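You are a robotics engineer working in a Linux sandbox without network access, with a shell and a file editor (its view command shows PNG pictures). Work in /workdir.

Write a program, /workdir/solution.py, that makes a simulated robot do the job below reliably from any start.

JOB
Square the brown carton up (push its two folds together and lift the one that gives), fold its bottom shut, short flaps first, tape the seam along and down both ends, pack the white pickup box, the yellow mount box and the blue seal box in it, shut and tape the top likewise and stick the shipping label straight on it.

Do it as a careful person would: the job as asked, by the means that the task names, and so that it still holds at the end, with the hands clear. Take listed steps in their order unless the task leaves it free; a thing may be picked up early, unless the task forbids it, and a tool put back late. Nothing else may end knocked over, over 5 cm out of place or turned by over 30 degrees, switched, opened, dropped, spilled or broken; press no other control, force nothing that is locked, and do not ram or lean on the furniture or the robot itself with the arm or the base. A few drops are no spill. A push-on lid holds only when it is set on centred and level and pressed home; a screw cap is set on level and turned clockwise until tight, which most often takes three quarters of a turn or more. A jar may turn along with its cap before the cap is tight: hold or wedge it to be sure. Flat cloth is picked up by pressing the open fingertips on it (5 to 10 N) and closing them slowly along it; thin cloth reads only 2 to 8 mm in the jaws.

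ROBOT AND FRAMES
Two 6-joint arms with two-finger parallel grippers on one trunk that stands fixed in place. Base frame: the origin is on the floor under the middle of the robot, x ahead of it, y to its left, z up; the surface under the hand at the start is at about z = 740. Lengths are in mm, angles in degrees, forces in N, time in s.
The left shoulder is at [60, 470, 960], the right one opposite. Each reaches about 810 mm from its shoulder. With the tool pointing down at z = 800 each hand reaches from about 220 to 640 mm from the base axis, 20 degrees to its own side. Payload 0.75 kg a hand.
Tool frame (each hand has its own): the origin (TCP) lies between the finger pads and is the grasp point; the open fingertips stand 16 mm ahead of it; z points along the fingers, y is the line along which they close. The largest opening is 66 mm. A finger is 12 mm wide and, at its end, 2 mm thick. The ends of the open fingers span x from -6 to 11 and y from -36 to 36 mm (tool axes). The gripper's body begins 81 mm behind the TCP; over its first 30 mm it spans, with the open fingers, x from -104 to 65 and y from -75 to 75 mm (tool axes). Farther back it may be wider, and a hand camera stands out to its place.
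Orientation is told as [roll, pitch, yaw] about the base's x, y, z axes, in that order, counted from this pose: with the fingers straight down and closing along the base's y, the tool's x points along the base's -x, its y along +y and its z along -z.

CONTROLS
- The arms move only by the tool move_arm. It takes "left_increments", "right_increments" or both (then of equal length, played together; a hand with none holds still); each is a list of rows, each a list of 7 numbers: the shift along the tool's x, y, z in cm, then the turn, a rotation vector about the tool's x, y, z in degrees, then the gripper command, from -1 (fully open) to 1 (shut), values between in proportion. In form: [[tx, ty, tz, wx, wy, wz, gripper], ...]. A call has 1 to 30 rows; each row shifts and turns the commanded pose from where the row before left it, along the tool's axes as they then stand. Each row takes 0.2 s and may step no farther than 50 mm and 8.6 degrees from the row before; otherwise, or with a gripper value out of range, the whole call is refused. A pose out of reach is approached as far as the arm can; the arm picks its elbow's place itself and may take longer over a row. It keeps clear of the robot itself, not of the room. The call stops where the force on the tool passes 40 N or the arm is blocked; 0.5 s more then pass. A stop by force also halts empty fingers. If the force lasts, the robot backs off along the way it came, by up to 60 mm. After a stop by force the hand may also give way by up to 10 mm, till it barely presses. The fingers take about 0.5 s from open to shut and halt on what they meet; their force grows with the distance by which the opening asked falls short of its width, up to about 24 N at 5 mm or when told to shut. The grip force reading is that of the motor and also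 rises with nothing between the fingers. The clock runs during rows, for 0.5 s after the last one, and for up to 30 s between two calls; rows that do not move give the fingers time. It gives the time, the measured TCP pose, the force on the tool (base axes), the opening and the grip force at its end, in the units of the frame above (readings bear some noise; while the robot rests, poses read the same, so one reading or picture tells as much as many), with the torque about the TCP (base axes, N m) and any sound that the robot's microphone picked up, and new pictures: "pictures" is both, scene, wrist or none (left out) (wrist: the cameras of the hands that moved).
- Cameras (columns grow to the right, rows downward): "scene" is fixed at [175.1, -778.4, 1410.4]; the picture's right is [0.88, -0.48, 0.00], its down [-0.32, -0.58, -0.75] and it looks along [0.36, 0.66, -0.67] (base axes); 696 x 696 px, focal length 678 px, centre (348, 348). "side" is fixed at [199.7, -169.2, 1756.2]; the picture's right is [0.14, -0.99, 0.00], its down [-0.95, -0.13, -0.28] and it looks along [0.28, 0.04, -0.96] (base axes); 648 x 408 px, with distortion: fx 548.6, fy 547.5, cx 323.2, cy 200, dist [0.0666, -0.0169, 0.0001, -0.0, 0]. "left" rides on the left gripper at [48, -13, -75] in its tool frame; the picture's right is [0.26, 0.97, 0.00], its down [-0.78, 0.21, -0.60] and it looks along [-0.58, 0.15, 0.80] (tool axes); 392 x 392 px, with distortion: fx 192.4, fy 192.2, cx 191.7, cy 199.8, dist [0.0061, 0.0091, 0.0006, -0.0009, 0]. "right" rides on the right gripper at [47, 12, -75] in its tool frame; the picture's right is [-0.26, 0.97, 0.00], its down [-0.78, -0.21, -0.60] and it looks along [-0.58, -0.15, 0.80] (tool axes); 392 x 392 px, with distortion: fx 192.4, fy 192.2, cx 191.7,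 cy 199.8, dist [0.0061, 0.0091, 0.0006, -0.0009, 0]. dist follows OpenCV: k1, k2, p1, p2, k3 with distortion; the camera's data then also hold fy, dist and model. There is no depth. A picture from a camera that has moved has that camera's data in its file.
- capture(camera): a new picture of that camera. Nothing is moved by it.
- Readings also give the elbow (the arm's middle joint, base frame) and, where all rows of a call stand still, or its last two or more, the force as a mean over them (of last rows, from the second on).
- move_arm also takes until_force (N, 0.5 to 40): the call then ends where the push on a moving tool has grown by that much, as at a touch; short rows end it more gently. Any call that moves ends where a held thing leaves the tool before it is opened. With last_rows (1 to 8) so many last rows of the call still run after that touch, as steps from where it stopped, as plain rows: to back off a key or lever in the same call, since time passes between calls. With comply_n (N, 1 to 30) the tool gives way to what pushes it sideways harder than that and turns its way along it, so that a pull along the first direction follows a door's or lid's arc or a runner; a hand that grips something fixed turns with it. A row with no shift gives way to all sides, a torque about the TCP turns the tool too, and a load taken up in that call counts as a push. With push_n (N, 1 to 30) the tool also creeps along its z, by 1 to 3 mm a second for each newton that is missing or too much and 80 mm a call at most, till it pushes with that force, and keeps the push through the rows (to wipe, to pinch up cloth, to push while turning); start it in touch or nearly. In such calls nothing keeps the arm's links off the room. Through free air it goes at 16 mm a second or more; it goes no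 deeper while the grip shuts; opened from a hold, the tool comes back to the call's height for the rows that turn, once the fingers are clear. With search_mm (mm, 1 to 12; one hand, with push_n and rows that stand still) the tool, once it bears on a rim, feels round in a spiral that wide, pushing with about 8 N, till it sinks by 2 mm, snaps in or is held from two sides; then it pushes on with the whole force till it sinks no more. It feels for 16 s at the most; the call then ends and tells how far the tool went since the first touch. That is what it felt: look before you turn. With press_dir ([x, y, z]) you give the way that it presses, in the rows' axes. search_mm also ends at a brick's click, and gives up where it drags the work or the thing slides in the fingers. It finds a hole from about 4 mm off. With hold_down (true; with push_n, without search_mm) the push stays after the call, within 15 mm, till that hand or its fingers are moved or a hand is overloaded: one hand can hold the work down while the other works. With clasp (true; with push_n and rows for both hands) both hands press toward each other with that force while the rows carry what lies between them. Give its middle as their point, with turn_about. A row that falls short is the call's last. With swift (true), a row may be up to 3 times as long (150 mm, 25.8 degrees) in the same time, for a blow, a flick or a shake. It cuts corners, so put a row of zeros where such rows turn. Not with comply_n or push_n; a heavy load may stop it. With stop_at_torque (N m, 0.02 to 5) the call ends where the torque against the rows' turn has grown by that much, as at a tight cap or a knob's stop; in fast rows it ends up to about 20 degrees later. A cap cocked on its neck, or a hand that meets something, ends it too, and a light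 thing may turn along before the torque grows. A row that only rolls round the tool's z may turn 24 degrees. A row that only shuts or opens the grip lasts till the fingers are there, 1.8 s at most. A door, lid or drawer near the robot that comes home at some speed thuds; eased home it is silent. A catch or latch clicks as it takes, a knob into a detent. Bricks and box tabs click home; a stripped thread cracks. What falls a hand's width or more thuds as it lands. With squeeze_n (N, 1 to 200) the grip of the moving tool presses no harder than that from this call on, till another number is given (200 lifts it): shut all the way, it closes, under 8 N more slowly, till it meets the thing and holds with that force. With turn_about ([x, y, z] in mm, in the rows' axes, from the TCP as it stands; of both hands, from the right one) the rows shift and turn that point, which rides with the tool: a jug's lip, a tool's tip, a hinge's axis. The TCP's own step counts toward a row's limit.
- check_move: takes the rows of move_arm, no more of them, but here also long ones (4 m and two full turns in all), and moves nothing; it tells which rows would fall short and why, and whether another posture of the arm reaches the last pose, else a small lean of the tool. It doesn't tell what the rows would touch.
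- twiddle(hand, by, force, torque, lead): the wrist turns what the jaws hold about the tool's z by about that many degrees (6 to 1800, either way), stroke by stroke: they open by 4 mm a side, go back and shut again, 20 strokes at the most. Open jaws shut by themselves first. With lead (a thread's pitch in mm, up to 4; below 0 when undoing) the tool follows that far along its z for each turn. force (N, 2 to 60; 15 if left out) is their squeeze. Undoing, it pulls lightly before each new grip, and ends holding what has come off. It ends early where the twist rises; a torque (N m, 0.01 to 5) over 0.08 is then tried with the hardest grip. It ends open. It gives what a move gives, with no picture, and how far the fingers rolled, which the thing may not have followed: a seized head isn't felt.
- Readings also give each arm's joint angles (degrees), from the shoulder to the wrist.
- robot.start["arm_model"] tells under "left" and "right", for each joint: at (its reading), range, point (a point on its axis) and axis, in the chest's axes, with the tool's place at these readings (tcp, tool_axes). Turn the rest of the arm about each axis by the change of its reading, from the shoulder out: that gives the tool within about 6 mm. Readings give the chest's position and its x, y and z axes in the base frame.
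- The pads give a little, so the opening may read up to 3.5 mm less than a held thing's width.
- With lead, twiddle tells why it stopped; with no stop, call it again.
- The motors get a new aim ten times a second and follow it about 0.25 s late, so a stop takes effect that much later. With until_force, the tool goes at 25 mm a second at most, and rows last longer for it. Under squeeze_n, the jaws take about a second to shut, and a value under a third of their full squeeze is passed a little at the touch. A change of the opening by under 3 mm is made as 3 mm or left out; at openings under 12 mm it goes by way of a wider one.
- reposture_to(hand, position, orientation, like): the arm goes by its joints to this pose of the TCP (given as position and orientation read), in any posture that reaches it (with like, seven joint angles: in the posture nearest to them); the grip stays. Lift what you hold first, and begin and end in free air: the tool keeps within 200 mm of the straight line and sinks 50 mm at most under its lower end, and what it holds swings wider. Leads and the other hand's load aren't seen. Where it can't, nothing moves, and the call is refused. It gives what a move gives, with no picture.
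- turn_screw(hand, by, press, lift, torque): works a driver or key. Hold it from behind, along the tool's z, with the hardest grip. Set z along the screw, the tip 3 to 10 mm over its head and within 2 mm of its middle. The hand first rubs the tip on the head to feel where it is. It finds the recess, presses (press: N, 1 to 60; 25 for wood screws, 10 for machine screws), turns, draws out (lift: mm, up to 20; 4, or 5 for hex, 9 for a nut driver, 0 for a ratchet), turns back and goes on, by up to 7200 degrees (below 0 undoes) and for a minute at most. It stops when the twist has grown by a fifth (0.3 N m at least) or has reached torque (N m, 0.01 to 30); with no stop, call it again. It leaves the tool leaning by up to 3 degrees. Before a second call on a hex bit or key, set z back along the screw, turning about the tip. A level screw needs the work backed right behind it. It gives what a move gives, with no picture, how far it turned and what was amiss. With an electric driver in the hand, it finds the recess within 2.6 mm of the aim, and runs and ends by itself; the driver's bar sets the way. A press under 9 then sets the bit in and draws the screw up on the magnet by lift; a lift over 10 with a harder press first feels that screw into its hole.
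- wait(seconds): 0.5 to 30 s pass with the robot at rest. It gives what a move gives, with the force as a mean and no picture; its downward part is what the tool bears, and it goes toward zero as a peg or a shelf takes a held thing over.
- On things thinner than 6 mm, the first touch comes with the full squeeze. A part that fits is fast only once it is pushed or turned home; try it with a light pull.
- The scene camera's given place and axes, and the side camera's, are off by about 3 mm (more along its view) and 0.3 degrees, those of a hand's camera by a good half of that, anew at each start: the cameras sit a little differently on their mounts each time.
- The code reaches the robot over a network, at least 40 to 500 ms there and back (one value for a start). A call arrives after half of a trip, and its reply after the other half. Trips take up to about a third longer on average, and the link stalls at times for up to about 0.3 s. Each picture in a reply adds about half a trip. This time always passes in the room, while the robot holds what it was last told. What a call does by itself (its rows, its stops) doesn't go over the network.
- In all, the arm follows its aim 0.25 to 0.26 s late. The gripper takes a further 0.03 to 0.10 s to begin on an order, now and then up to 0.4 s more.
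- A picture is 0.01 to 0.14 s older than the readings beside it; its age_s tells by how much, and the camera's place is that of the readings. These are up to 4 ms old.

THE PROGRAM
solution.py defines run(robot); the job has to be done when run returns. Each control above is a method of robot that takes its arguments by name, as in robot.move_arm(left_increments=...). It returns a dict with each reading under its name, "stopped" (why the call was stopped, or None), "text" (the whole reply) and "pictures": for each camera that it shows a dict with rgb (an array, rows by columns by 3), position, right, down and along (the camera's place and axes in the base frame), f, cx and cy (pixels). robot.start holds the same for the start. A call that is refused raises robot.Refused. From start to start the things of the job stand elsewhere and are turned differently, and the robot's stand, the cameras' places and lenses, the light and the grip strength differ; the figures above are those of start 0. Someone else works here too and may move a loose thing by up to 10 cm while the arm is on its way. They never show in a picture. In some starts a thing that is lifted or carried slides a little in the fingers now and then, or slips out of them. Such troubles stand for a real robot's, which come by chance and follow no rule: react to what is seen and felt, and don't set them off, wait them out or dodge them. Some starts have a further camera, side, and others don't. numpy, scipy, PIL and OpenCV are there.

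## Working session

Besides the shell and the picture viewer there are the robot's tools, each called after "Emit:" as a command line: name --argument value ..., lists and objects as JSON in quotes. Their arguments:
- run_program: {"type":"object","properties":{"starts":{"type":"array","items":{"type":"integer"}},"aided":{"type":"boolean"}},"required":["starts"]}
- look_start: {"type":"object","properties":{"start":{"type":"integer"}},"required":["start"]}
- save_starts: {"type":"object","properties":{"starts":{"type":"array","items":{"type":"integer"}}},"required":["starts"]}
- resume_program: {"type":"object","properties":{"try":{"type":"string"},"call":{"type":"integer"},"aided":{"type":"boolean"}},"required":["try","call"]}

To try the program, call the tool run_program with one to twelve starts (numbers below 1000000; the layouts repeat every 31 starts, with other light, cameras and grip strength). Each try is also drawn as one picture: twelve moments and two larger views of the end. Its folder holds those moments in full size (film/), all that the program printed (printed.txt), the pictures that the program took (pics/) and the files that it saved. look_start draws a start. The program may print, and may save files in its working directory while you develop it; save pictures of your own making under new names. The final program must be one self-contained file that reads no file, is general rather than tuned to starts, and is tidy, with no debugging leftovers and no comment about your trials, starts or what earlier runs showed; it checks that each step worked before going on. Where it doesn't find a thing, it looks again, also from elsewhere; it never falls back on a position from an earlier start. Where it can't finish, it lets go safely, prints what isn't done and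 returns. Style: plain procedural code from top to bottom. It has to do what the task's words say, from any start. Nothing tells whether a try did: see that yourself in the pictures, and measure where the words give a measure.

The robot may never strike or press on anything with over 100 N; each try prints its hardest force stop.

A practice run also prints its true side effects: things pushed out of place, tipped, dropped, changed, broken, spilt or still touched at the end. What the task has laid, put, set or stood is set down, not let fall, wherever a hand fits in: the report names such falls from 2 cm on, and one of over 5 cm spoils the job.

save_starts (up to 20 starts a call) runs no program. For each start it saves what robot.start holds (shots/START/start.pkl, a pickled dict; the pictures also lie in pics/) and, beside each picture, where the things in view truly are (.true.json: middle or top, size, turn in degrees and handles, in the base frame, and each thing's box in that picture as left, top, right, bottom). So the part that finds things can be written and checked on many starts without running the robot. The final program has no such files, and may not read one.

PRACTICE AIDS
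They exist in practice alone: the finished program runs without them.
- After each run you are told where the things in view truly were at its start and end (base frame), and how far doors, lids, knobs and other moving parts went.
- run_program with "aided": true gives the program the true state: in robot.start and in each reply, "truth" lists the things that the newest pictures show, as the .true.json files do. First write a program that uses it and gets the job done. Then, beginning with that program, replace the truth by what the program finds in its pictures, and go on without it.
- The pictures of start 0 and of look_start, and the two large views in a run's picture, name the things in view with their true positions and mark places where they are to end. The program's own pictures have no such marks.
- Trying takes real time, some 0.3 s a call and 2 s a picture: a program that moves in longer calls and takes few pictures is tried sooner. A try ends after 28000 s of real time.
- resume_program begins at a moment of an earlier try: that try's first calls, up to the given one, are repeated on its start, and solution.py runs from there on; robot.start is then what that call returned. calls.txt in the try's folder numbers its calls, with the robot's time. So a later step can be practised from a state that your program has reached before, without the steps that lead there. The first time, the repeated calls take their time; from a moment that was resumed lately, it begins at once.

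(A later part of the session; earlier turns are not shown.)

```bash
cd /workdir; cat dev/p/5_erect.py dev/p/6_flaps.py
```

```text
# ---------------------------------------------------------------- erecting the carton

ACROSS = -90.0  # the carton's yaw when its long walls face the robot


def carton_views():
    carton, views = things[CARTON], []
    middle = carton.frame[:3, 3]
    for side in sorted(SIDES, key=lambda side: -np.abs(joints_aimed(side) - REST).max()):
        tilt = 15 if carton.skew < 15 else 45
        views.append(look_at(side, middle, tilt, bearing(middle - SHOULDER[side]), 290, -10))
        rest(side)
    return views


def overlap(views, state):
    """The share of the carton's picture in that state, and of the brown round it, that is both."""
    both = either = 0
    for view in views:
        shape = paint(view, camera_of(view), corners(solids_of(state)))
        seen = (cv2.dilate(shape, np.ones((41, 41), np.uint8)) > 0) & (view.hidden == 0)
        card, shape = brown(view)[seen] > 0.3, shape[seen] > 0
        both, either = both + (card & shape).sum(), either + (card | shape).sum()
    return both / max(either, 3000)


def moved(state, shift):
    return SimpleNamespace(**{**vars(state), "place": state.place + shift})


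def fit_carton(views, state):
    """Fits the carton's place, its skew and its bent flaps to the views, from a state on. Gives the merit and the new state."""
    bent = [flap for flap, angle in state.flaps.items() if angle < 75]

    def fitted(values):
        flaps = {**state.flaps, **dict(zip(bent, values[4:]))}
        return SimpleNamespace(place=values[:3], upright=state.upright, skew=values[3], flaps=flaps)

    values, support, _ = fit_shape(views, brown, lambda values: solids_of(fitted(values)),
                                   [*state.place, state.skew, *map(state.flaps.get, bent)],
                                   np.array([15, 15, 5, 3 if state.upright else 8] + [6] * len(bent)))
    return overlap(views, fitted(values)) + support / 4, fitted(values)


def measure_carton(in_doubt=False):
    """Finds the carton anew with both hands' cameras, in the state that it should be in, or else in another one."""
    carton, views = things[CARTON], carton_views()
    states = [carton_state(), *carton.others]

    def best(starts):
        results = [fit_carton(views, start) for start in starts]
        return max(results, key=lambda result: result[0] + 0.03 * (result[1].upright == carton.upright))

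    def sought(state):
        shifts = product(range(-90, 91, 30), range(-90, 91, 30), range(-40, 41, 20))
        return max((moved(state, shift) for shift in shifts), key=lambda start: overlap(views[:2], start))

    merit, state = best(states if in_doubt else states[:1])
    if merit < 1.04:
        merit, state = best([*states, *map(sought, states)])
    if merit < 0.96:
        views += second_survey()
        evidence, points = from_above(views, lambda view: 2 * brown(view) - 0.5, TABLE + 80, WORKSPACE, 8)
        place, _ = best_place(evidence, points, oblong(LONG, SHORT, 40), 180, state.place[2] + np.arange(-90, 90, 10))
        states += [moved(other, place - other.place) for other in states]
        merit, state = best([state, *states, *map(sought, states)])
    note(CARTON, [*state.place, state.skew, *(a for a in state.flaps.values() if a < 75)], merit)
    if merit < 0.9:
        raise Trouble("the carton is not as expected")
    carton.upright, carton.skew, carton.flaps = state.upright, max(state.skew, FLAT), state.flaps
    carton.others, world.doubtful = [], []
    set_carton(state.place)


def pressing_flat(place, sides, lead):
    """Open fingertips on the flat carton; the hands stand side by side when it has turned by `lead` more."""
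    frame, spacing = on_table(*place) @ pose(orientation=rz(lead)), 98 * (len(sides) - 1)
    return {side: eased(side, frame @ leaning((SIGN[side] * spacing, -spacing / 4, 3.4 * CARD), 0, 90 + 20 * SIGN[side]))
            for side in sides}


def drag(start, end, sides, lead):
    """Slides the flat carton over the table under the pressing fingertips."""
    stage = pressing_flat(start, sides, lead)
    jaws(sides, OPEN)
    bring({side: over(side, tool, 45) for side, tool in stage.items()})
    go(raised(stage, 12), step=12)
    lags = {side: (tool_aimed(side)[:3, 3] - tool_now(side)[:3, 3]) * (1, 1, 0) for side in sides}
    count = int(max(norm((end - start)[:2]) / 25, abs(end[2] - start[2]) / 10)) + 1
    for share in (0, *shares(count), 1, 1):
        stage = pressing_flat(start + (end - start) * share, sides, lead)
        move({side: pushing(side, shifted(stage[side], lags[side]), -5.5 * Z) for side in sides}, step=9)
        for side in sides:
            lag = lags[side] + 0.7 * (apply(stage[side], TIP) - apply(tool_now(side), TIP)) * (1, 1, 0)
            lags[side] = lag / max(1, norm(lag) / 45)
    move({side: pushing(side, tool_now(side), -4 * Z) for side in sides}, step=12)
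    move({side: over(side, tool_now(side), 50) for side in sides}, step=15)
    set_carton(end)


def next_drag(start, goal, but=()):
    """The stroke that takes the flat carton nearest to its goal, of those that have room."""
    solids, edges, choice = obstacles([CARTON, "table", "stand", *but]), wire(FLAT_SHAPE[::3] + FLAT_SHAPE[1::3], 40), []
    turn = np.clip(goal[2] - start[2], -35, 35)
    for along, sideways, turning, sides in product((1, 0.5, 0), (1, 0.5, 0), (1, 0.5, 0), (SIDES, [RIGHT], [LEFT])):
        end = start + np.array([along, sideways, 0]) * (goal - start) + (0, 0, turning * turn)
        if (len(sides) == 2 or not turning) and norm((end - start) * (1, 1, 4)) > 8:
            choice.append((norm((goal - end) * (1, 1, 4)) + 20 * (len(sides) == 1), end, sides))
    for _, end, sides in sorted(choice, key=lambda entry: entry[0]):
        places, lead = np.linspace(start, end, 4), ACROSS - (start[2] + end[2]) / 2
        stages = [pressing_flat(place, sides, lead) for place in places]
        if (max(abs(tool[2, 2] + 1) for stage in stages for tool in stage.values()) < 1 - cos(12)
                and min(gap(apply(on_table(*place), edges), solids) for place in places[1:]) > 3
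                and room_for(stages, [CARTON, "table", *but]) > 10):
            return end, sides, lead
    raise Trouble("the flat carton cannot be slid into place")


def slide_into_place():
    for _ in range(9):
        measure_carton()
        start = place_of(things[CARTON].frame)
        start[2] = ACROSS + wrap(start[2] - ACROSS)
        if (np.abs(world.flat_place - start) < (12, 15, 5)).all():
            return
        drag(start, *next_drag(start, world.flat_place))
    raise Trouble("the flat carton does not follow the fingers")


def left_fold(place, skew):
    """The frame on the table under the fold at the left end of the front wall."""
    return on_table(*place) @ pose(-(LONG + SHORT * cos(skew)) / 2 * X)


def at_left_fold(fold, x, z):
    return fold @ leaning((x - 3, 0, z), 50, 0, 90, at=TIP - 2 * Y)


def at_right_fold(fold, x, z):
    return fold @ leaning((x + 8.5, -world.dodge, z), 46, 180 - world.dodge, at=TIP_EDGE)


def push_folds_together(force):
    """Squeezes the flat carton between its two folds, lifts the right one and swings it up, sliding it to the middle."""
    fold, width = left_fold(place_of(things[CARTON].frame), FLAT), LONG + SHORT
    slide, floor = np.clip(fold[1, 3] - 85, 0, 120), dict.fromkeys(SIDES, 0)

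    def apart_by(out, z):
        return {LEFT: at_left_fold(fold, -out, z), RIGHT: at_right_fold(fold, width + out, z)}

    def squeeze(x, z, push, press=0, slid=0):
        """Gives the distance between the fingertips that this leads to."""
        left = at_left_fold(fold, slid, floor[LEFT] + 5 * (slid > 0))
        right = at_right_fold(fold, x + slid, floor[RIGHT] + z)
        move({LEFT: pushing(LEFT, left, push * fold[:3, 0] + (2 * fold[:3, 0] if slid > 0 else -2.5 * Z)),
              RIGHT: pushing(RIGHT, right, -push * fold[:3, 0] - press * Z)}, step=6)
        tips = [apply(inverse(fold) @ tool_now(side), TIP) for side in SIDES]
        note("squeeze", push, *tips)
        return norm(tips[1] - tips[0])

    def swing_up(skew, push):
        return squeeze(LONG + SHORT * cos(skew), SHORT * sin(skew) - 8, push, slid=slide * max(skew - 45, 0) / 52)

    jaws(SIDES, 0)
    bring(apart_by(15, 70))
    go(apart_by(10, 12))
    stage = apart_by(7, 0)
    move({side: pushing(side, stage[side], -6 * Z) for side in SIDES}, step=4)
    floor = {side: tool_now(side)[2, 3] - stage[side][2, 3] for side in SIDES}
    note("floor", *floor.values())
    for push in (force, force + 3):
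        span = [squeeze(width + 2 * out, 0, part * push, 2.5, -out) for out, part in ((7, 0), (0, 0.25), (0, 0.6), (0, 1))][-1]
        squeeze(width, 5, push)
        squeeze(width, 15, push)
        given = span - [swing_up(skew, part * push) for skew, part in ((14, 0.75), (22, 0.5), (32, 0.3))][-1]
        if given > 5:
            break
        squeeze(width, 10, 8)
    if 5 < given < 24:
        for skew, push in ((45, 4), (48, 4), (60, 3), (75, 2), (88, 2), (97, 2)):
            swing_up(skew, push)
        move(*({RIGHT: at_right_fold(fold, slide + LONG + out, z)} for out, z in ((15, 150), (45, 165), (60, 200))), step=6)
        things[CARTON].skew = 38.0
        set_carton(place_of(fold @ pose((slide + (LONG + SHORT * cos(38)) / 2) * X)))
    else:
        move({side: tool_now(side) for side in SIDES}, step=6)
        withdraw([RIGHT], 70 * Z + 20 * fold[:3, 0])
    withdraw([LEFT], 22 * Z - 20 * fold[:3, 0])
    withdraw([LEFT], 95 * Z - 50 * fold[:3, 0])


def overbend():
    """Swings the walls well past square, so that they spring back to square."""
    carton = things[CARTON]
    fold, start = left_fold(place_of(carton.frame), carton.skew), min(carton.skew, 85)

    def fork(skew, tilt=18, inward=58, lift=0, push=0, press=0):
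        corner = np.array([LONG + 6 + SHORT * cos(skew) - inward, 0, 2 * CARD + SHORT * sin(skew) + lift])
        tool = fold @ leaning(corner, tilt, 180, 90, at=np.array([0, OPEN / 2 + 1, TIP[2]]))
        return {RIGHT: pushing(RIGHT, eased(RIGHT, tool), -push * fold[:3, 0] - press * Z)}

    jaws([LEFT], 0)
    jaws([RIGHT], OPEN)
    bring({LEFT: at_left_fold(fold, -35, 40), **fork(start, 32, 35, 60)})
    go({LEFT: at_left_fold(fold, -12, 10)})
    move({LEFT: pushing(LEFT, at_left_fold(fold, -4, 2), 2 * fold[:3, 0])}, step=5)
    move(fork(start, 32, 35, 8), step=8)
    move(*(fork(skew, 32, 50, 5, 3) for skew in np.linspace(start + 2, 90, 6)), step=8)
    move(fork(92, push=3, press=7), step=8)
    move({LEFT: at_left_fold(fold, -30, 15)}, {LEFT: at_left_fold(fold, -150, 200)}, step=20)
    rest(LEFT)
    move(*(fork(skew, tilt, 58 - (skew - 90) / 5, push=2, press=6) for skew, tilt in ((110, 18), (125, 15), (139, 11))), step=8)
    note("overbent", apply(inverse(fold) @ tool_now(RIGHT), TIP))
    move(*(fork(skew, tilt, 50, lift) for skew, tilt, lift in ((135, 14, 12), (120, 24, 16), (100, 30, 20), (80, 30, 25))), step=8)
    withdraw([RIGHT], 90 * Z + 50 * fold[:3, 0])
    carton.skew = 85.0
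    set_carton(place_of(fold @ pose((LONG + SHORT * cos(85)) / 2 * X)))


def square_up():
    carton = things[CARTON]
    for force in (22, 22, 23, 24, 24, 24):
        if carton.skew > 64:
            return
        if carton.skew < 15:
            slide_into_place()
        foresee(*({"skew": skew} for skew in (FLAT, 20, 55, 75)))
        if carton.skew < 15:
            push_folds_together(force)
        else:
            overbend()
        measure_carton(in_doubt=True)
    raise Trouble("the carton does not stay square")


def stand_up():
    """Takes the lying carton by the short flaps of its open end, pulls it square and stands it on its far end."""
    carton = things[CARTON]
    if carton.upright:
        return
    square_up()
    start = carton.frame
    end = carton_frame((*world.spot, ACROSS), True, carton.solids)
    edge = np.array([0, end[2, 3] - TABLE, -SHORT / 2 - CARD])

    def pinch(frame, tilt=45, back=0, skew=91):
        wall = np.array([cos(skew), 0, sin(skew)])
        way = sin(tilt) * Y - cos(tilt) * wall
        middle = OPEN_END * (HINGE["left"] + FLAP - 15) * Y - 5 * wall - back * way
        return {side: frame @ aimed(middle + SIGN[side] * (LONG / 2 * X + CARD / 2 * np.cross(Y, wall)), way,
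                                    np.cross(wall, Y), PAD) for side in SIDES}

    def tipped(angle):
        return end @ turned(rx(angle), edge)

    def carried(share):
        frame = blend(start, tipped(25), share)
        frame = shifted(frame, (TABLE - apply(frame, edge)[2] + min(15, 60 * share)) * Z)
        return pinch(frame, skew=np.interp(share, (0, 0.5), (carton.skew, 91)))

    foresee({"upright": True, "skew": 89.0, "place": place_of(end)})
    jaws(SIDES, 36)
    bring(raised(pinch(start, 45, 75, carton.skew), 50))
    move(pinch(start, 45, 75, carton.skew))
    go(pinch(start, 45, 35, carton.skew))
    go(pinch(start, 45, 0, carton.skew), step=12)
    if not grip(SIDES, CARD, 10):
        raise Trouble("a short flap is not between the fingers")
    move(*map(carried, shares(12)), step=20, turn=8)
    move(pinch(tipped(25)), step=8)
    jaws(SIDES, 0, 3)
    move(*(raised(pinch(tipped(angle), 70 - angle), -5) for angle in (16, 8, 0)), step=8, pause=2)
    jaws(SIDES, 33)
    move({side: eased(side, shifted(tool, (-10, 0, 45)), 2) for side, tool in pinch(end, 85).items()})
    carton.upright, carton.skew = True, 89.0
    set_carton(place_of(end))
    measure_carton()
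    if not carton.upright:
        raise Trouble("the carton does not stand")


# ---------------------------------------------------------------- turning the carton and shutting its flaps

SLANTED = -135.0  # the carton's yaw for taping
FRONT, BACK = ("front", OPEN_END), ("back", OPEN_END)
SHORT_FLAPS = ("left", OPEN_END), ("right", OPEN_END)


def seam_frame(frame=None):
    """The frame on the open end of the standing carton, level with the hinges; x runs along the seam to the left."""
    return (things[CARTON].frame if frame is None else frame) @ pose(OPEN_END * HINGE["front"] * Y, rx(90) @ rz(180))


def bend(flaps):
    things[CARTON].flaps.update(flaps)
    set_carton()


def swing(goal):
    """Slides the standing carton to an x, y and yaw, with the fingers astride two opposite upright edges."""
    carton = things[CARTON]
    start = place_of(carton.frame)
    start[2] = goal[2] + wrap(start[2] - goal[2])
    corner = np.array([LONG + SHORT * cos(carton.skew), SHORT * sin(carton.skew), 0]) / 2 + (CARD, CARD, 0)
    squeeze, at = 1 + 2 * (is_shut(OPEN_END) + is_shut(FAR_END)) + len(world.packed), TIP - 6 * X

    def finger(side, share, lean, out, push=0):
        frame, inward = on_table(*start + (goal - start) * share) @ pose(62 * Z, rz(180)), SIGN[side] * unit((1, 1, 0))
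        tool = frame @ aimed((21 - out) * inward - SIGN[side] * corner, cos(lean) * inward - sin(lean) * Z,
                             np.cross(Z, inward), at)
        return pushing(side, eased(side, tool, 8), SIGN[side] * push * frame[:3, :3] @ unit(corner), at)

    def astride(share, out=0, push=0):
        return {side: finger(side, share, leans[side], out, push) for side in SIDES}

    def room(side, lean):
        return min(20, room_for([{side: finger(side, share, lean, 45)} for share in (0, 1)], [CARTON]))

    leans = {side: max(choice, key=lambda lean: room(side, lean)) for side, choice in ((LEFT, (34, 42, 26)), (RIGHT, (56, 48)))}
    foresee({"place": goal})
    jaws(SIDES, 42)
    bring({side: over(side, tool, 50) for side, tool in astride(0, 45).items()}, *map(astride, np.linspace(0, 1, 7)))
    go(astride(0, 35), astride(0, 14), step=15)
    move(astride(0), astride(0, push=squeeze), step=6)
    move(*(astride(share, push=squeeze) for share in shares(int(norm((goal - start) * (1, 1, 3)) / 15) + 1)), step=15, pause=2)
    move(astride(1), astride(1, 35), step=8)
    withdraw(SIDES, 60 * Z)
    set_carton(goal)
    measure_carton()


def turn_to(yaw, spot=None):
    goal = np.array([*(world.spot if spot is None else spot), yaw])
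    for attempt in range(4):
        if (np.abs(wrap(goal - place_of(things[CARTON].frame))) < np.array([25, 18, 6]) + 2 * attempt).all():
            return
        swing(goal)
    raise Trouble("the carton does not follow the hands")


def on_short_flap(angle, y, reach=50, off=0):
    """A point on the outside of the left short flap, in the seam's frame."""
    return apply(pose((LONG / 2, y, -CARD), ry(-angle)), (4.5 + off, 0, reach))


def on_long_flap(way, x, angle, reach, off=0):
    """A point on the outside of the front (way 1) or back flap, in the seam's frame, and the flap's inward normal."""
    flap = pose((x, way * SHORT / 2, 0), rx(way * angle))
    return apply(flap, (0, way * (4.5 + off), reach)), -way * flap[:3, 1]


def straddle(point, tilt, roll=0, press=0):
    """The front fingertips are at the point, mirrored for the right hand; rolling raises the other fingers."""
    stage, seam = {}, seam_frame()
    for side in SIDES:
        way = SIGN[side]
        orientation = axes((way * sin(tilt), 0, -cos(tilt)), -way * Y) @ rz(-way * roll)
        finger = np.array([0, -way * (arms[side].jaws / 2 + 1), TIP[2]])
        stage[side] = pushing(side, seam @ pose(point * (-way, 1, 1) - orientation @ finger, orientation), -press * Z, finger)
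    return stage


def fold_short_flaps():
    """Folds both short flaps in, beyond level; they spring half way back."""
    def centred(angle, off=0):
        return straddle(on_short_flap(angle, OPEN / 2 + 1, 58 if angle < 25 else 55, off),
                        np.clip(84 - angle, 45, 64 if is_shut(FAR_END) else 84))

    for _ in range(3):
        start = min(things[CARTON].flaps.get(flap, 0) for flap in SHORT_FLAPS)
        if start > 35:
            return
        turn_to(ACROSS)
        foresee_flaps(*(dict(zip(SHORT_FLAPS, angles)) for angles in product((start, 52.0), repeat=2)))
        jaws(SIDES, OPEN)
        bring(centred(start, 40))
        go(centred(start, 12), step=20)
        move(*map(centred, np.linspace(start, 110, 23)), step=8)
        move(*map(centred, (90, 60, 40)), raised(centred(40), 50))
        bend(dict.fromkeys(SHORT_FLAPS, 52.0))
        measure_carton()
    raise Trouble("the short flaps do not stay bent")


def start_back_flap():
    """Bends the back flap over the short ones, far enough for it to keep them down.

    It jams against short flaps that stand up. So one finger of each hand keeps a short flap down,
    while the hand rolls about that finger and the other one shuts on the back flap.
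    """
    def on_short(angle, roll=0, press=0, y=-23):
        return straddle(on_short_flap(angle, y, 30), 54, roll, press)

    turn_to(ACROSS)
    wide = -23 + FLAP * sin(min(things[CARTON].flaps.get(BACK, 0), 0))
    foresee_flaps({BACK: 15.0}, {**dict.fromkeys(SHORT_FLAPS, 85.0), BACK: 32.0})
    jaws(SIDES, OPEN)
    bring(raised(on_short(30, y=wide), 70))
    go(raised(on_short(30, y=wide), 5), on_short(30), step=15)
    move(*(on_short(angle, 0, (angle - 30) / 6) for angle in range(40, 91, 10)), step=8)
    move(*(on_short(92, roll, 13) for roll in range(10, 71, 10)), step=10, turn=2.6)
    note("rolled", *(apply(inverse(seam_frame()) @ tool_now(side), TIP) for side in SIDES))
    for opening, press in ((56, 13), (46, 13), (36, 13), (28, 13), (22, 13), (40, 10), (OPEN, 5)):
        for arm in arms.values():
            arm.jaws = opening
        move(on_short(92, 70, press))
        if opening == 22:
            note("back flap", *(apply(inverse(seam_frame()) @ tool_now(side), TIP) for side in SIDES))
    stage = on_short(85, 70)
    move(stage, *({side: tool @ pose(-back * Z) for side, tool in stage.items()} for back in (20, 70)), step=12)
    bend({**dict.fromkeys(SHORT_FLAPS, 85.0), BACK: 32.0})
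    measure_carton()
    if things[CARTON].flaps.get(BACK, 0) < 26:
        raise Trouble("the back flap does not stay bent")


def pinch_front_flap():
    """Takes the upright front flap with the left hand, and gives that hand's pose in the seam's frame."""
    seam, angle = seam_frame(), things[CARTON].flaps.get(FRONT, 0)
    hold = pose(SHORT / 2 * Y, rx(angle)) @ aimed(np.array([-35, CARD / 2, 55]), (-0.1, -0.1, -1), -Y, PAD)
    jaws([LEFT], 46)
    travel(LEFT, eased(LEFT, seam @ hold @ pose(-55 * Z), 4))
    go({LEFT: eased(LEFT, seam @ hold @ pose(-35 * Z), 4)})
    move({LEFT: seam @ hold}, step=12)
    if not grip([LEFT], CARD, 15):
        raise Trouble("the front flap is not between the fingers")
    return hold


def fork_at(seam, point, towards=55, tilt=45, finger=0):
    return seam @ leaning(np.array(point, float), tilt, towards, at=TIP_EDGE + finger * Y)


def shut_long_flaps():
    """Turns the carton for taping and folds its long flaps; the right hand stays on them."""
    carton = things[CARTON]
    pinched = carton.flaps.get(FRONT, 0) < 20
    if world.packed or not pinched:
        turn_to(SLANTED)
    rest(RIGHT)
    foresee({"place": np.array([*world.spot, SLANTED])})
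    if pinched:
        hold, start = pinch_front_flap(), seam_frame()
        if not world.packed:
            set_carton((*world.spot, SLANTED))
            move(*({LEFT: shifted(blend(start, seam_frame(), share) @ hold, 6 * Z)} for share in np.linspace(0, 1, 10)),
                 {LEFT: shifted(seam_frame() @ hold, -4 * Z)}, turn=4, step=12)
        set_carton(place_of(tool_now(LEFT) @ inverse(hold) @ pose(orientation=rz(180))))
    seam = seam_frame()
    foresee_flaps({BACK: 45.0}, {BACK: 45.0, FRONT: 20.0}, {BACK: 45.0, FRONT: 45.0})

    def back_flap(angle, off=0, push=0, brace=0):
        point, inward = on_long_flap(-1, 25, angle, 55, off)
        return {RIGHT: pushing(RIGHT, fork_at(seam, point, finger=OPEN / 2), seam[:3, :3] @ (push * inward + brace * Y))}

    def front_flap(angle, off=0, push=0, reach=64):
        point, inward = on_long_flap(1, -15, angle, reach, off)
        return {LEFT: pushing(LEFT, seam @ leaning(point, 52, -90, at=TIP[2] * Z), push * seam[:3, :3] @ inward)}

    start = carton.flaps[BACK] - 2
    jaws([RIGHT], OPEN)
    travel(RIGHT, over(RIGHT, back_flap(start, 25)[RIGHT], 35))
    go(back_flap(start, 15))
    move(*(back_flap(angle, push=min(6, (angle - start) / 5)) for angle in np.linspace(start, 85, 7)),
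         back_flap(90, push=17), step=10, turn=3)
    note("back flap down", apply(inverse(seam) @ tool_now(RIGHT), TIP), apply(inverse(seam) @ back_flap(90)[RIGHT], TIP))
    if not near(back_flap(90), 18):
        raise Trouble("the back flap does not go down")
    bend({BACK: 90.0})
    start = carton.flaps.get(FRONT, 0)
    if pinched:
        jaws([LEFT], 33)
        withdraw([LEFT], -50 * tool_aimed(LEFT)[:3, 2])
    jaws([LEFT], 0)
    travel(LEFT, over(LEFT, front_flap(start, 25)[LEFT], 40))
    go(front_flap(start, 10), step=15)
    move(*({**front_flap(angle, push=6), **back_flap(90, push=17, brace=6 * cos(angle))}
           for angle in np.linspace(start, 60, 6)[1:]), step=7, turn=3)
    move({**front_flap(75, push=6, reach=58), **back_flap(90, push=13)},
         {**front_flap(90, push=12, reach=52), **back_flap(90, push=13)}, step=8, turn=3)
    bend({FRONT: 90.0})
    heights = [apply(inverse(seam) @ tool_now(side), TIP) for side in SIDES]
    note("long flaps", *heights)
    if max(height[2] for height in heights) > 20:
        raise Trouble("the long flaps do not go down")
    move({RIGHT: fork_at(seam, (55, -39, 8))}, {RIGHT: pushing(RIGHT, fork_at(seam, (55, 0, 8)), 3 * seam[:3, 1])},
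         {RIGHT: pushing(RIGHT, fork_at(seam, (55, 0, CARD)), -14 * Z)}, step=8)
    move(*({LEFT: seam @ leaning(np.array(point), 52, -90)} for point in ((-15, 26, 20), (-25, 90, 60))), step=15)
    note("held", apply(inverse(seam) @ tool_now(RIGHT), TIP_EDGE))


def hold_shut_carton():
    turn_to(SLANTED)
    foresee_flaps({BACK: 45.0, FRONT: 45.0})
    seam = seam_frame()
    jaws([RIGHT], OPEN)
    travel(RIGHT, fork_at(seam, (55, 0, 60)))
    go({RIGHT: fork_at(seam, (55, 0, 20))})
    move({RIGHT: pushing(RIGHT, fork_at(seam, (55, 0, CARD)), -14 * Z)}, step=8)
```

```bash
cd /workdir; cat dev/p/7_tape.py; cat dev/h.py dev/full.py dev/build.sh dev/l dev/sum.py
```

```text
# ---------------------------------------------------------------- taping

END = LONG / 2 + CARD  # from the carton's middle to the outside of an end wall


def gun_at(seam, point, lean):
    """The gun with its roller at this point of the seam's frame, and its handle leading by `lean`."""
    orientation = np.column_stack([-Z, -X, Y]) @ rz(lean)
    return seam @ pose(point - orientation @ ROLLER, orientation)


def run_tape():
    """Rolls the gun up the near end, along the seam and down the far end, and cuts the tape off there.

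    A push across the gun twists its handle between the pads, which shows as a wider opening of the fingers.
    So the gun stays nearly upright along the seam, and leans only for the far end.
    """
    seam, arm, lag, sounds, openings = seam_frame(), arms[LEFT], np.zeros(3), [], []
    on_wall, on_top, holding = (0, 1, 1), (1, 1, 0), tool_now(RIGHT)

    def aim(point, lean, force=(0, 0, 0)):
        tool = gun_at(seam, point + lag, lean) @ inverse(arm.hold)
        return pushing(LEFT, tool, seam[:3, :3] @ force, apply(arm.hold, ROLLER))

    def room_at(point, lean):
        joints = joints_for(LEFT, gun_at(seam, np.array(point), lean) @ inverse(arm.hold), joints_aimed(LEFT))
        return -99 if joints is None else min(4 * margin(joints), clearance(LEFT, [joints], obstacles([CARTON])))

    def roll(point, lean=0, force=(0, 0, 0), free=(1, 1, 1), until=None, step=10):
        """Steers the roller to the point; what it falls short in the free directions is added to the next aims."""
        for _ in range(5):
            sounds.append(move({LEFT: aim(point, lean, force)}, step=step, turn=4))
            openings.append(arm.opening)
            twist = 4.4 * (arm.opening - min(openings)) * np.sign(force[0]) * (free == on_wall)
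            reached = apply(inverse(seam) @ tool_now(LEFT) @ arm.hold @ turned(rz(twist), GUN_GRIP), ROLLER)
            miss = (point - reached) * free
            lag[:] = np.clip(lag + 0.7 * np.clip(miss, -15, 15), -25, 25)
            note("roller", point, reached, lag, sounds[-1])
            if until is None or until(*reached):
                break
        else:
            if norm(miss) > 10:
                raise Trouble("the roller does not follow the carton")
        return reached

    def approach():
        """The gun droops between the pads; pushing its roller against the front wall sets it to a known slant."""
        arm.hold, lag[:] = gun_hold(39), 0
        if not near({RIGHT: holding}, 15):
            raise Trouble("the right hand has left the flaps")
        travel(LEFT, aim((10, 195, 20), 0))
        roll((10, 190, -45), until=lambda x, y, z: abs(z + 45) < 5)
        roll((10, 109, -45), until=lambda x, y, z: y < 111, step=6)
        roll((0, 125, -40))
        roll((-60, 115, 40))
        roll((-160, 0, 40), 6, step=15)
        roll((-155, 0, -35), 6, step=15)
        roll((-145, 0, -52), 6, until=lambda x, y, z: abs(y) < 3 and abs(z + 52) < 7, step=15)

    carry(GUN, LEFT, approach)
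    wall, unheard = roll((-END - ROLLER_RADIUS, 0, -52), 6, 4.5 * X, on_wall)[0], {-30, -8}
    for push in (5.5, 7, 8.5):
        for z, more in ((-30, 0), (-8, 0.8)):
            roll((wall, 0, z), 6, (push + more) * X, on_wall, lambda x, y, reached: reached > z - 7)
            unheard -= {z} if "rip" in sounds[-1] else set()
        if not unheard or push > 8:
            break
        roll((wall, 0, -52), 6, 4 * X, on_wall)
    roll((wall, 0, 16), 3, 1.5 * X, on_wall, lambda x, y, z: z > 12 or x > wall + 12, step=6)
    for ahead in wall + np.array([25, 35, 45]):
        lag[0] = 0
        roll((ahead, 0, 31), until=lambda x, y, z: x > ahead - 3 and z > 26, step=6)
        lag[2] = 0
        past, _, top = [roll((ahead + 2, 0, 15.5), 0, X - 12 * Z, on_top) for _ in range(2)][-1]
        if past > wall + 19 and top > 8:
            break
        lag[0] = 0
        roll((wall - 8, 0, 31), step=6)
    else:
        raise Trouble("the roller does not get over the near edge")

    withdraw([RIGHT], 50 * Z)
    withdraw([RIGHT], seam[:3, :3] @ (-90, -110, 30))
    for x, lean in ((-30, 6), (30, 12), (84, 16)):
        if roll((x, 0, top), lean, 2 * X - 12 * Z, (0.5, 0.5, 0))[2] < top - 15:
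            raise Trouble("the roller has left the top")
    move({RIGHT: fork_at(seam, (-65, -10, 50), 20, 40)})
    go({RIGHT: fork_at(seam, (-65, -10, 20), 20, 40)})
    move({RIGHT: pushing(RIGHT, fork_at(seam, (-65, -10, CARD), 20, 40), -18 * Z)}, step=8)

    wall = END + ROLLER_RADIUS
    level = max(range(70, 88, 2), key=lambda lean: lean + 9 * min(room_at((wall, 0, -52), lean) - 12, 0))
    roll((92, 0, top), 30, -5 * Z, (0.5, 1, 0))
    roll((96, 0, top), 62, -4 * Z, (0.5, 1, 0))
    roll((wall - 14, 0, top), level - 8, X - 5 * Z, on_top, lambda x, y, z: x > wall - 20)
    for out in (3, 8, 12, 16):
        if roll((wall + out, 0, max(-12, 12 - 3 * out)), level, -Z, on_top, step=6)[2] < -3:
            break
    lag[0], since = 0, len(sounds)
    wall = roll((wall, 0, -12), level, -5 * X, on_wall, step=6)[0]
    for push in (6, 8):
        roll((wall, 0, -30), level, -push * X, on_wall)
        roll((wall, 0, -52), level, -(push + 1) * X, on_wall, lambda x, y, z: z < -48)
        if "rip" in "".join(sounds[since + 1:]) or push > 7:
            break
        roll((wall, 0, -8), level, -push * X, on_wall, lambda x, y, z: z > -14)
    roll((wall + 12, 0, -50), 65, -X, on_wall)
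    roll((wall + 40, 0, -45), 40, free=on_wall)
    roll((wall + 60, 0, top + 30), 35, step=20)
    withdraw([RIGHT], 70 * Z)
    arm.hold = gun_hold()


def tape_is_whole():
    """Looks at the seam from both ends and from above; on both sides of it, tape differs in colour from the card."""
    turn_to(ACROSS)
    seam = seam_frame()
    path = [((x, 0, CARD), Z) for x in range(-100, 101, 10)]
    path += [((end * END, 0, -z), end * X) for end in (-1, 1) for z in (12, 20, 28, 36)]
    points, normals = (np.array(part, float) for part in zip(*path))
    contrast = np.full((2, len(points)), np.nan)
    for side in SIDES:
        end = -SIGN[side]
        for x, tilt in ((END, 50), (END / 3, 15)):
            view = look_at(side, apply(seam, end * x * X), tilt, bearing(-end * seam[:3, 0]), 170, 0)
            camera = camera_of(view)
            spots = points + np.multiply.outer([(-9, 9), (-44, 44)], Y)[:, :, None]
            pixels, sight = project(view, camera, apply(seam, spots))[0], apply(inverse(seam), camera[:3, 3]) - points
            seen = (sight * normals).sum(1) > 0.25 * np.linalg.norm(sight, axis=1)
            tape, card = np.stack([sample(colour, pixels) for colour in (view.red, view.green, view.blue)], -1)
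            seen = seen & ~sample(view.hidden, pixels, 0, 1).any(0)
            contrast = np.fmax(contrast, np.where(seen, np.linalg.norm(tape - card, axis=2), np.nan))
        rest(side)
    note("tape", " ".join(f"{100 * value:.0f}" for value in np.fmin(*contrast)))
    return (contrast < 0.1).any(0).sum() < 2


def shut_and_tape():
    for _ in range(3):
        if not is_shut(OPEN_END):
            if things[CARTON].flaps.get(BACK, 0) < 26:
                fold_short_flaps()
                start_back_flap()
            shut_long_flaps()
        elif tape_is_whole():
            return
        else:
            hold_shut_carton()
        run_tape()
        bend(dict.fromkeys(SHORT_FLAPS, 90.0))
        stand = arms[LEFT].origin
        carry(GUN, LEFT, lambda: put(LEFT, stand))
        measure_carton(in_doubt=True)
    if not is_shut(OPEN_END):
        raise Trouble("no tape holds the flaps")
    if not tape_is_whole():
        say("The tape seems to have a gap.")
# dev harness: taps the robot, logs, keeps views and truth, checkpoints
import os; os.environ['OMP_NUM_THREADS']=os.environ['OPENBLAS_NUM_THREADS']='1'
import sys,os,pickle,time,traceback,copy,glob,numpy as np,cv2
cv2.setNumThreads(1)
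sys.path.insert(0,'/workdir/dev')
import prog as P, lay
from scipy.spatial.transform import Rotation as Rot
np.set_printoptions(suppress=True,precision=0,linewidth=250)
D=dict(calls=0,truth={},first={},views=[],log=[],clock=0.,tag='',last={},scene=set())
def fmt(x):
    if isinstance(x,(float,np.floating)): return '%.2f'%x if abs(x)<1.5 else '%.0f'%x
    if isinstance(x,(np.ndarray,tuple,list)): return '['+' '.join('%.0f'%v if not isinstance(v,str) else v for v in np.ravel(x))+']'
    return str(x)
def log(*a):
    with open('log.txt','a') as f: f.write('%d %.0f '%(D['calls'],D['clock'])+' '.join(map(fmt,a))+'\n')
def _say(t):
    tb=sys.exc_info()[2]; log('SAY',t,str([(x.name,x.lineno) for x in traceback.extract_tb(tb) if x.name!='g'][1:]) if tb else '')
    if tb: scene('trouble')
P.say=_say
class Tap:
    def __init__(s,r): s.r=r; s.start=r.start; s.Refused=r.Refused; s.see(r.start)
    def see(s,r):
        D['clock']=r.get('clock',D['clock'])
        if r.get('truth') and (r.get('pictures') or not D['last']):
            D['last']={t['name']:t for t in r['truth']}; D['truth'].update(D['last'])
            if D['tag'] in('','find_things'):
                for k,t in D['last'].items(): D['first'].setdefault(k,t)
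    def __getattr__(s,n):
        def f(**k):
            r=getattr(s.r,n)(**k); D['calls']+=1; s.see(r)
            D['log'].append((D['calls'],n,D['tag'],{a:b for a,b in r.items() if a not in('pictures','text','truth')},{s:a.sent.copy() for s,a in P.arms.items()}))
            if r.get('stopped'): log('STOP',r['stopped'][:100])
            if r.get('heard') and 'rip' not in str(r['heard']): log('heard',str(r['heard'])[:60])
            return r
        return f
def true_carton(t=None):
    t=t or D['last']; X,Y,Z=np.eye(3); th=next((t['brown carton %s wall'%n]['now'] for n in('left','right') if 'brown carton %s wall'%n in t),87)
    e=np.array([P.cos(th),0,P.sin(th)]); n=np.array([-e[2],0,e[0]]); A=[];B=[]
    for k,m in {'front':-75*e-1.75*Z,'back':75*e+1.75*Z,'left':-110*X+1.75*n,'right':110*X-1.75*n}.items():
        w=t.get('brown carton' if k=='front' else f'brown carton {k} wall')
        if w: A.append(m); B.append(w['centre'])
        for end,s in(('bottom',-1),('top',1)):
            w=t.get(f'brown carton {k} {end} flap')
            if w and 'pivot' in w: A.append(m+s*Y*P.HINGE[k]); B.append(w['pivot'])
    if len(A)<3: return None,th
    A=np.array(A);B=np.array(B,float); R=Rot.align_vectors(B-B.mean(0),A-A.mean(0))[0].as_matrix(); return P.pose(B.mean(0)-R@A.mean(0),R),th
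def carton_text():
    K,th=true_carton(); t=D['last']
    return 'true '+(fmt(P.place_of(K))+' z%.0f'%K[2,3] if K is not None else '')+' sk%.0f '%th+' '.join(n[13]+n.split()[3][0].upper()+'%.0f'%v['now'] for n,v in sorted(t.items(),key=lambda x:x[0].split()[::-1]) if 'flap' in n and 'now' in v and abs(v['now'])>1.5)
def scene(tag=''):
    p=P.world.robot.capture(camera='scene')['pictures']['scene']; cv2.imwrite('s%04d_%s.jpg'%(D['calls'],tag.replace(' ','_')),p['rgb'][...,::-1]); log('scene',tag,carton_text())
def note(*a):
    x=()
    if a[0]==P.CARTON: x=(carton_text(),)
    elif a[0] in lay.NAMES:
        F=lay.frame(D['truth'],a[0])
        if F is not None:
            e=a[1]-P.place_of(F); e[2]=P.wrap(e[2],360 if a[0]==P.GUN else 90 if 'blue' in a[0] else 180); x=('err',e)
    log(*a,*x)
    if a[0] in D['scene']: scene(a[0])
P.note=note
_snap=P.snapshot
def snapshot(side,*a,**k):
    v=_snap(side,*a,**k); w=P.SimpleNamespace(**{k:x for k,x in vars(v).items() if k not in('colour','red','green','blue','hidden')})
    w.truth=D['last']; w.tag=D['tag']; w.call=D['calls']; w.hold=getattr(P.arms[side],'hold',None); w.carton=copy.deepcopy(P.things.get(P.CARTON)); D['views'].append(w); return v
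P.snapshot=snapshot
def state(): return dict(arms=P.arms,things=P.things,mounting=P.mounting,world={k:v for k,v in vars(P.world).items() if k!='robot'},calls=D['calls'],truth=D['truth'],first=D['first'])
def wrapf(name):
    f=getattr(P,name)
    def g(*a,**k):
        old,D['tag']=D['tag'],name; log('>>',name,*[x for x in a if isinstance(x,str)]); pickle.dump(state(),open('ck%d.pkl'%D['calls'],'wb'))
        try: return f(*a,**k)
        finally: D['tag']=old
    setattr(P,name,g); P.STEPS[:]=[(s[0],g if s[1] is f else s[1],*s[2:]) for s in P.STEPS]
for n in 'find_things make_room pick put drag push_folds_together overbend stand_up swing fold_short_flaps start_back_flap shut_long_flaps run_tape tip_over spread_long_flaps pack stick_label put_gun_back free_hands search tape_is_whole hold_shut_carton peel_label lay_label'.split():
    if hasattr(P,n): wrapf(n)
def restore(robot,run,call):
    d=pickle.load(open(glob.glob(f'/workdir/runs/{run}*')[0]+f'/ck{call}.pkl','rb'))
    P.arms.update(d['arms']); P.things.update(d['things']); P.mounting.update(d['mounting']); vars(P.world).update(doubtful=[],label='on its feeder'); vars(P.world).update(d['world']); P.world.robot=robot
    for a in P.arms.values(): vars(a).setdefault('least',-1)
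    if P.CARTON in P.things: vars(P.things[P.CARTON]).setdefault('others',[])
    D.update(calls=call,truth=d['truth'],first=d['first'],tag='resumed')
def steps(a,b=None):
    for s in P.STEPS[a:b]:
        if not P.accomplish(*s): log('GAVE UP',s[0]); return
def guard(f):
    def run(robot):
        t=time.time(); r=Tap(robot)
        try: f(r)
        except Exception as e:
            tb=traceback.extract_tb(sys.exc_info()[2]); log('ERROR',str([(x.name,x.lineno) for x in tb[1:] if x.name!='g']),repr(e))
            try: scene('error')
            except Exception: pass
        log('end, real %.0f s, cpu %.0f'%(time.time()-t,time.process_time())); pickle.dump(dict(state(),views=D['views'],log=D['log']),open('data.pkl','wb'))
    return run
def true_roller():
    """true roller place, lean and roll in the seam's frame (aided, takes a scene picture)"""
    r=P.world.robot.capture(camera='scene'); t={x['name']:x for x in r['truth']}; g=t.get('red tape gun')
    if not g: return ('unseen',)
    K=true_carton(t)[0]; S=P.seam_frame() ; c,h=P.apply(P.inverse(S),[g['centre'],g['handles'][0]])
    G=(P.inverse(S)@P.tool_now('left')@P.arms['left'].hold)[:3,:3]; C,H=np.array([0,0,29.]),np.array([-93,-20,29.])
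    zt=P.unit(G[:,2]*(1,1,0))*P.sin(g['tilt'])+P.Z*P.cos(g['tilt'])
    R=Rot.align_vectors([P.unit(h-c),zt],[P.unit(H-C),P.Z],[5,1])[0].as_matrix()
    return 'TRUE',c+R@(P.ROLLER-C),'l%.0f'%P.bearing((-R[2,0],-R[0,0])),'tilt',g['tilt'],'o%.1f'%P.arms['left'].opening,'K',(P.apply(P.inverse(S),K[:3,3])[:2] if K is not None else '')
def watch_roller():
    def n(*a):
        if a[0]=='roller': log('r',a[2],a[4][:9],*true_roller())
        else: note(*a)
    P.note=n
import sys; sys.path.insert(0,'/workdir/dev')
from h import *
@guard
def run(robot):
    D['scene']={P.CARTON,'held','packed','peeled','laid','tape'}
    P.wake(robot); steps(0); scene('end')
#!/bin/bash
cd /workdir/dev; cat p/*.py > prog.py; python3 undef.py $1
#!/bin/bash
# l RUN[_startN] [grep pattern] [tail]
for d in /workdir/runs/$1*; do echo "== $(basename $d)"; grep -E "${2:-.}" $d/log.txt | cut -c1-${W:-170} | tail -${3:-60}; done
# sum.py RUN: one line per start: troubles, tape results, label
import sys,glob,re
for dd in sorted(glob.glob(f'/workdir/runs/{sys.argv[1]}*'),key=lambda d:int(d.split('start')[1])):
    out=[dd.split('start')[1]+':']
    for l in open(dd+'/log.txt'):
        w=l.split()
        if w[2]=='tape' and w[3]!='gun':
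            t=''.join('?' if x=='nan' else '#' if int(x)>=10 else '.' for x in w[3:]); out.append('T' if '.' not in t and '?' not in t else f'T@{w[0]}[{t[:21]} {t[21:25]} {t[25:]}]')
        elif w[2] in('SAY','ERROR','GAVE'): out.append(f'\n    {w[0]} '+re.sub(r"[()'\[\],]|; the commanded.*?one\.",'',' '.join(w[2:]))[:190]+'\n   ')
        elif w[2]=='STOP' and 'held thing' not in l: out.append(f'STOP@{w[0]}')
        elif w[2]=='label' and w[3]!='way': out.append('L'+' '.join(w[3:]))
        elif w[2]=='end,': out.append(f'| {w[0]} calls {w[4]} s')
    print(*out)
```

```bash
cd /workdir; dev/l 090_start18 . 70; echo; dev/l 090_start17 'yellow|SAY|search' 70; dev/l 090_start22 'white|SAY|STOP|pick' 20
```

```text
== 090_start18
410 829 roller [-93 0 16] [-91 -1 13] [-1 1 0] 
413 834 roller [-30 0 13] [-22 -1 14] [-3 2 0] rip, rip
414 837 roller [30 0 13] [36 1 14] [-6 1 0] rip
415 839 roller [84 0 13] [88 1 14] [-7 1 0] rip
421 848 roller [92 0 13] [90 0 14] [-6 1 0] 
422 850 roller [96 0 13] [87 2 16] [-3 -0 0] 
423 853 roller [112 0 13] [110 -0 13] [-2 -0 0] rip
424 854 roller [128 0 3] [129 -1 4] [-3 0 0] 
425 856 roller [134 0 -12] [132 0 -12] [-2 0 0] 
426 858 roller [126 0 -12] [131 -1 -10] [0 1 -2] rip
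427 859 roller [131 0 -30] [131 -2 -24] [0 2 -5] rip
428 860 roller [131 0 -52] [131 -2 -51] [0 3 -6] rip
429 862 roller [143 0 -50] [137 4 -58] [0 1 -1] 
430 865 roller [171 0 -45] [168 1 -50] [0 0 3] 
431 867 heard snap
431 867 roller [191 0 43] [192 0 44] [-0 -0 3] snap
432 868 >> put left
450 905 brown carton [385 10 -133 87] 1.12 true [383 10 -133] z866 sk88 bB90 fB90 lB90 rB90 fT2
451 905 scene brown carton true  sk87 
451 905 >> tape_is_whole
451 905 >> swing
474 962 brown carton [389 12 -90 88] 1.09 true [386 11 -91] z866 sk88 bB90 fB90 lB90 rB90
475 962 scene brown carton true [386 10 -91] z866 sk88 lB90
491 992 tape 61 60 61 64 63 63 64 63 63 63 67 65 66 67 64 67 64 65 67 66 49 60 56 60 59 57 60 60 60
492 992 scene tape true [386 10 -91] z866 sk88 lB90
492 992 >> tip_over
521 1065 brown carton [435 10 -91 92] 1.13 true [434 10 -91] z818 sk88 bB90 fB90 lB90 rB90
522 1065 scene brown carton true  sk87 
522 1065 >> stand_up
550 1125 brown carton [389 10 -92 93] 1.16 true [388 9 -91] z792 sk88 bB90 fB90 lB90
551 1125 scene brown carton true  sk87 
551 1125 >> spread_long_flaps
573 1179 brown carton [384 9 -92 93 -16 -19] 1.21 true [383 8 -92] z792 sk88 bB90 fB90 lB90 bT-14 fT-18
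574 1179 scene brown carton true  sk87 
574 1179 >> pack white box
574 1179 >> pick white box right
578 1185 white box [322 -395 75] 2 err [1 0 0]
581 1195 STOP stopped in row 3 (right hand): the force on the tool passed its limit at 51 N (the readings are from
581 1195 SAY Could not pack the boxes: stopped in row 3 (right hand): the force on the tool passed its limit at 51 N (the readings are from after the stop); the commanded
582 1195 scene trouble true [383 8 -92] z792 sk88 bB90 fB90 rB90 bT-14 fT-18
582 1195 >> free_hands
597 1228 brown carton [385 9 -93 93 -16 -20] 1.14 true [383 8 -92] z792 sk88 bB90 fB90 rB90 bT-14 fT-18
598 1228 scene brown carton true  sk87 
598 1228 >> pack white box
598 1228 >> pick white box right
602 1234 white box [322 -394 75] 2 err [1 1 0]
605 1244 STOP stopped in row 3 (right hand): the force on the tool passed its limit at 56 N (the readings are from
605 1244 SAY Could not pack the boxes: stopped in row 3 (right hand): the force on the tool passed its limit at 56 N (the readings are from after the stop); the commanded
606 1244 scene trouble true [383 8 -92] z792 sk88 bB90 fB90 rB90 bT-14 fT-18
606 1244 >> free_hands
621 1276 brown carton [385 9 -93 93 -16 -20] 1.14 true [383 8 -92] z792 sk88 bB90 fB90 rB90 bT-14 fT-18
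622 1276 scene brown carton true  sk87 
622 1276 >> pack white box
622 1276 >> pick white box right
626 1282 white box [322 -395 75] 2 err [1 0 0]
629 1292 STOP stopped in row 3 (right hand): the force on the tool passed its limit at 57 N (the readings are from
629 1292 SAY Could not pack the boxes: stopped in row 3 (right hand): the force on the tool passed its limit at 57 N (the readings are from after the stop); the commanded
630 1292 scene trouble true [383 8 -92] z792 sk88 bB90 fB90 rB90 bT-14 fT-18
630 1292 >> free_hands
645 1325 brown carton [385 9 -93 93 -16 -20] 1.14 true [383 8 -92] z792 sk88 bB90 fB90 rB90 bT-14 fT-18
646 1325 scene brown carton true  sk87 
646 1325 >> pack white box
646 1325 >> pick white box right
650 1331 white box [321 -395 75] 2 err [0 0 0]
653 1341 STOP stopped in row 3 (right hand): the force on the tool passed its limit at 50 N (the readings are from
653 1341 SAY Could not pack the boxes: stopped in row 3 (right hand): the force on the tool passed its limit at 50 N (the readings are from after the stop); the commanded
654 1341 scene trouble true [383 8 -92] z792 sk88 bB90 fB90 rB90 bT-14 fT-18
654 1341 GAVE UP pack the boxes
655 1341 scene end true [383 8 -92] z792 sk88 bB90 fB90 rB90 bT-14 fT-18
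655 1341 end, real 1882 s, cpu 49

== 090_start17
83 158 yellow box [369 250 -31] 0.53 err [-11 24 -83]
94 197 yellow box [375 225 52] 1.37 err [-5 -1 0]
97 200 yellow box [375 225 54] 1.50 err [-5 -1 2]
120 242 >> pick yellow box left
124 248 yellow box [0 0 0] 0.00 err [-380 -226 -52]
127 252 yellow box [0 0 0] 0.00 err [-380 -226 -52]
127 252 >> search yellow box
163 329 yellow box [376 225 -126] 0.81 err [-4 -1 2]
166 335 yellow box [0 0 0] 0.00 err [-380 -226 -52]
169 339 yellow box [0 0 0] 0.00 err [-380 -226 -52]
172 342 yellow box [0 0 0] 0.00 err [-380 -226 -52]
172 342 SAY Could not make room: the yellow box is not clearly seen. [('make_room', 2213), ('clear', 1315), ('carry', 1253), ('pick', 1216), ('inspect', 1148)]
188 374 >> pick yellow box left
192 382 yellow box [375 225 53] 2 err [-5 -1 1]
197 391 yellow box [376 225 52] 1.06 err [-4 -1 0]
710 1504 >> pack yellow box
712 1509 >> pick yellow box left
716 1515 yellow box [367 359 54] 1.28 err [-5 -1 -0]
720 1523 yellow box [0 0 0] 0.00 err [-372 -360 -54]
724 1528 yellow box [0 0 0] 0.00 err [-372 -360 -54]
727 1532 yellow box [0 0 0] 0.00 err [-372 -360 -54]
727 1532 >> search yellow box
763 1609 yellow box [367 360 54] 1.12 err [-5 0 -0]
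766 1616 yellow box [0 0 0] 0.00 err [-372 -360 -54]
769 1619 yellow box [0 0 0] 0.00 err [-372 -360 -54]
772 1623 yellow box [0 0 0] 0.00 err [-372 -360 -54]
772 1623 SAY Could not pack the boxes: the yellow box is not clearly seen. [('pack_boxes', 2072), ('pack', 2046), ('pick', 1216), ('inspect', 1148)]
788 1656 >> pack yellow box
788 1656 >> pick yellow box left
792 1662 yellow box [367 359 54] 1.29 err [-5 -1 -0]
796 1670 yellow box [0 0 0] 0.00 err [-372 -360 -54]
800 1675 yellow box [0 0 0] 0.00 err [-372 -360 -54]
803 1679 yellow box [0 0 0] 0.00 err [-372 -360 -54]
803 1679 >> search yellow box
839 1756 yellow box [367 360 54] 1.13 err [-5 0 -0]
842 1762 yellow box [0 0 0] 0.00 err [-372 -360 -54]
845 1766 yellow box [0 0 0] 0.00 err [-372 -360 -54]
848 1770 yellow box [0 0 0] 0.00 err [-372 -360 -54]
848 1770 SAY Could not pack the boxes: the yellow box is not clearly seen. [('pack_boxes', 2072), ('pack', 2046), ('pick', 1216), ('inspect', 1148)]
864 1803 >> pack yellow box
864 1803 >> pick yellow box left
868 1809 yellow box [367 359 54] 1.23 err [-5 -1 -0]
874 1819 yellow box [0 0 0] 0.00 err [-372 -360 -54]
878 1824 yellow box [0 0 0] 0.00 err [-372 -360 -54]
881 1828 yellow box [0 0 0] 0.00 err [-372 -360 -54]
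881 1828 >> search yellow box
917 1905 yellow box [367 360 54] 1.11 err [-5 0 -0]
920 1911 yellow box [0 0 0] 0.00 err [-372 -360 -54]
923 1915 yellow box [0 0 0] 0.00 err [-372 -360 -54]
926 1918 yellow box [0 0 0] 0.00 err [-372 -360 -54]
926 1918 SAY Could not pack the boxes: the yellow box is not clearly seen. [('pack_boxes', 2072), ('pack', 2046), ('pick', 1216), ('inspect', 1148)]
942 1952 >> pack yellow box
942 1952 >> pick yellow box left
946 1958 yellow box [367 359 54] 1.37 err [-5 -1 -0]
950 1966 yellow box [0 0 0] 0.00 err [-372 -360 -54]
954 1971 yellow box [0 0 0] 0.00 err [-372 -360 -54]
957 1974 yellow box [0 0 0] 0.00 err [-372 -360 -54]
957 1974 >> search yellow box
993 2052 yellow box [367 360 54] 1.13 err [-5 -0 -0]
996 2058 yellow box [367 360 54] 0.87 err [-5 -0 -0]
1001 2064 yellow box [0 0 0] 0.00 err [-372 -360 -54]
1005 2069 yellow box [0 0 0] 0.00 err [-372 -360 -54]
1008 2072 yellow box [0 0 0] 0.00 err [-372 -360 -54]
1008 2072 >> search yellow box
1044 2150 yellow box [367 360 54] 1.08 err [-5 0 -0]
1047 2157 yellow box [0 0 0] 0.00 err [-372 -360 -54]
1050 2160 yellow box [0 0 0] 0.00 err [-372 -360 -54]
1053 2164 yellow box [0 0 0] 0.00 err [-372 -360 -54]
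1053 2164 SAY Could not pack the boxes: the yellow box is not clearly seen. [('pack_boxes', 2072), ('pack', 2046), ('pick', 1216), ('inspect', 1148)]
== 090_start22
84 166 white box [509 -560 -19] 1.48 err [1 -0 0]
89 191 white box [510 -561 -19] 2 err [2 -1 -0]
97 203 >> pick tape gun left
118 240 >> pick yellow box left
140 278 >> pick blue box left
402 821 >> pick tape gun left
596 1244 >> pack white box
596 1244 >> pick white box right
600 1249 white box [510 -561 -19] 2 err [2 -1 -0]
606 1256 white box [508 -560 -19] 2 err [0 0 -0]
625 1291 >> pick yellow box left
648 1334 >> pick blue box left
783 1637 >> pick tape gun left
876 1826 STOP stopped in row 8 (right hand): the held thing left the tool; the commanded pose is now the measured 
990 2039 >> pick tape gun left
```

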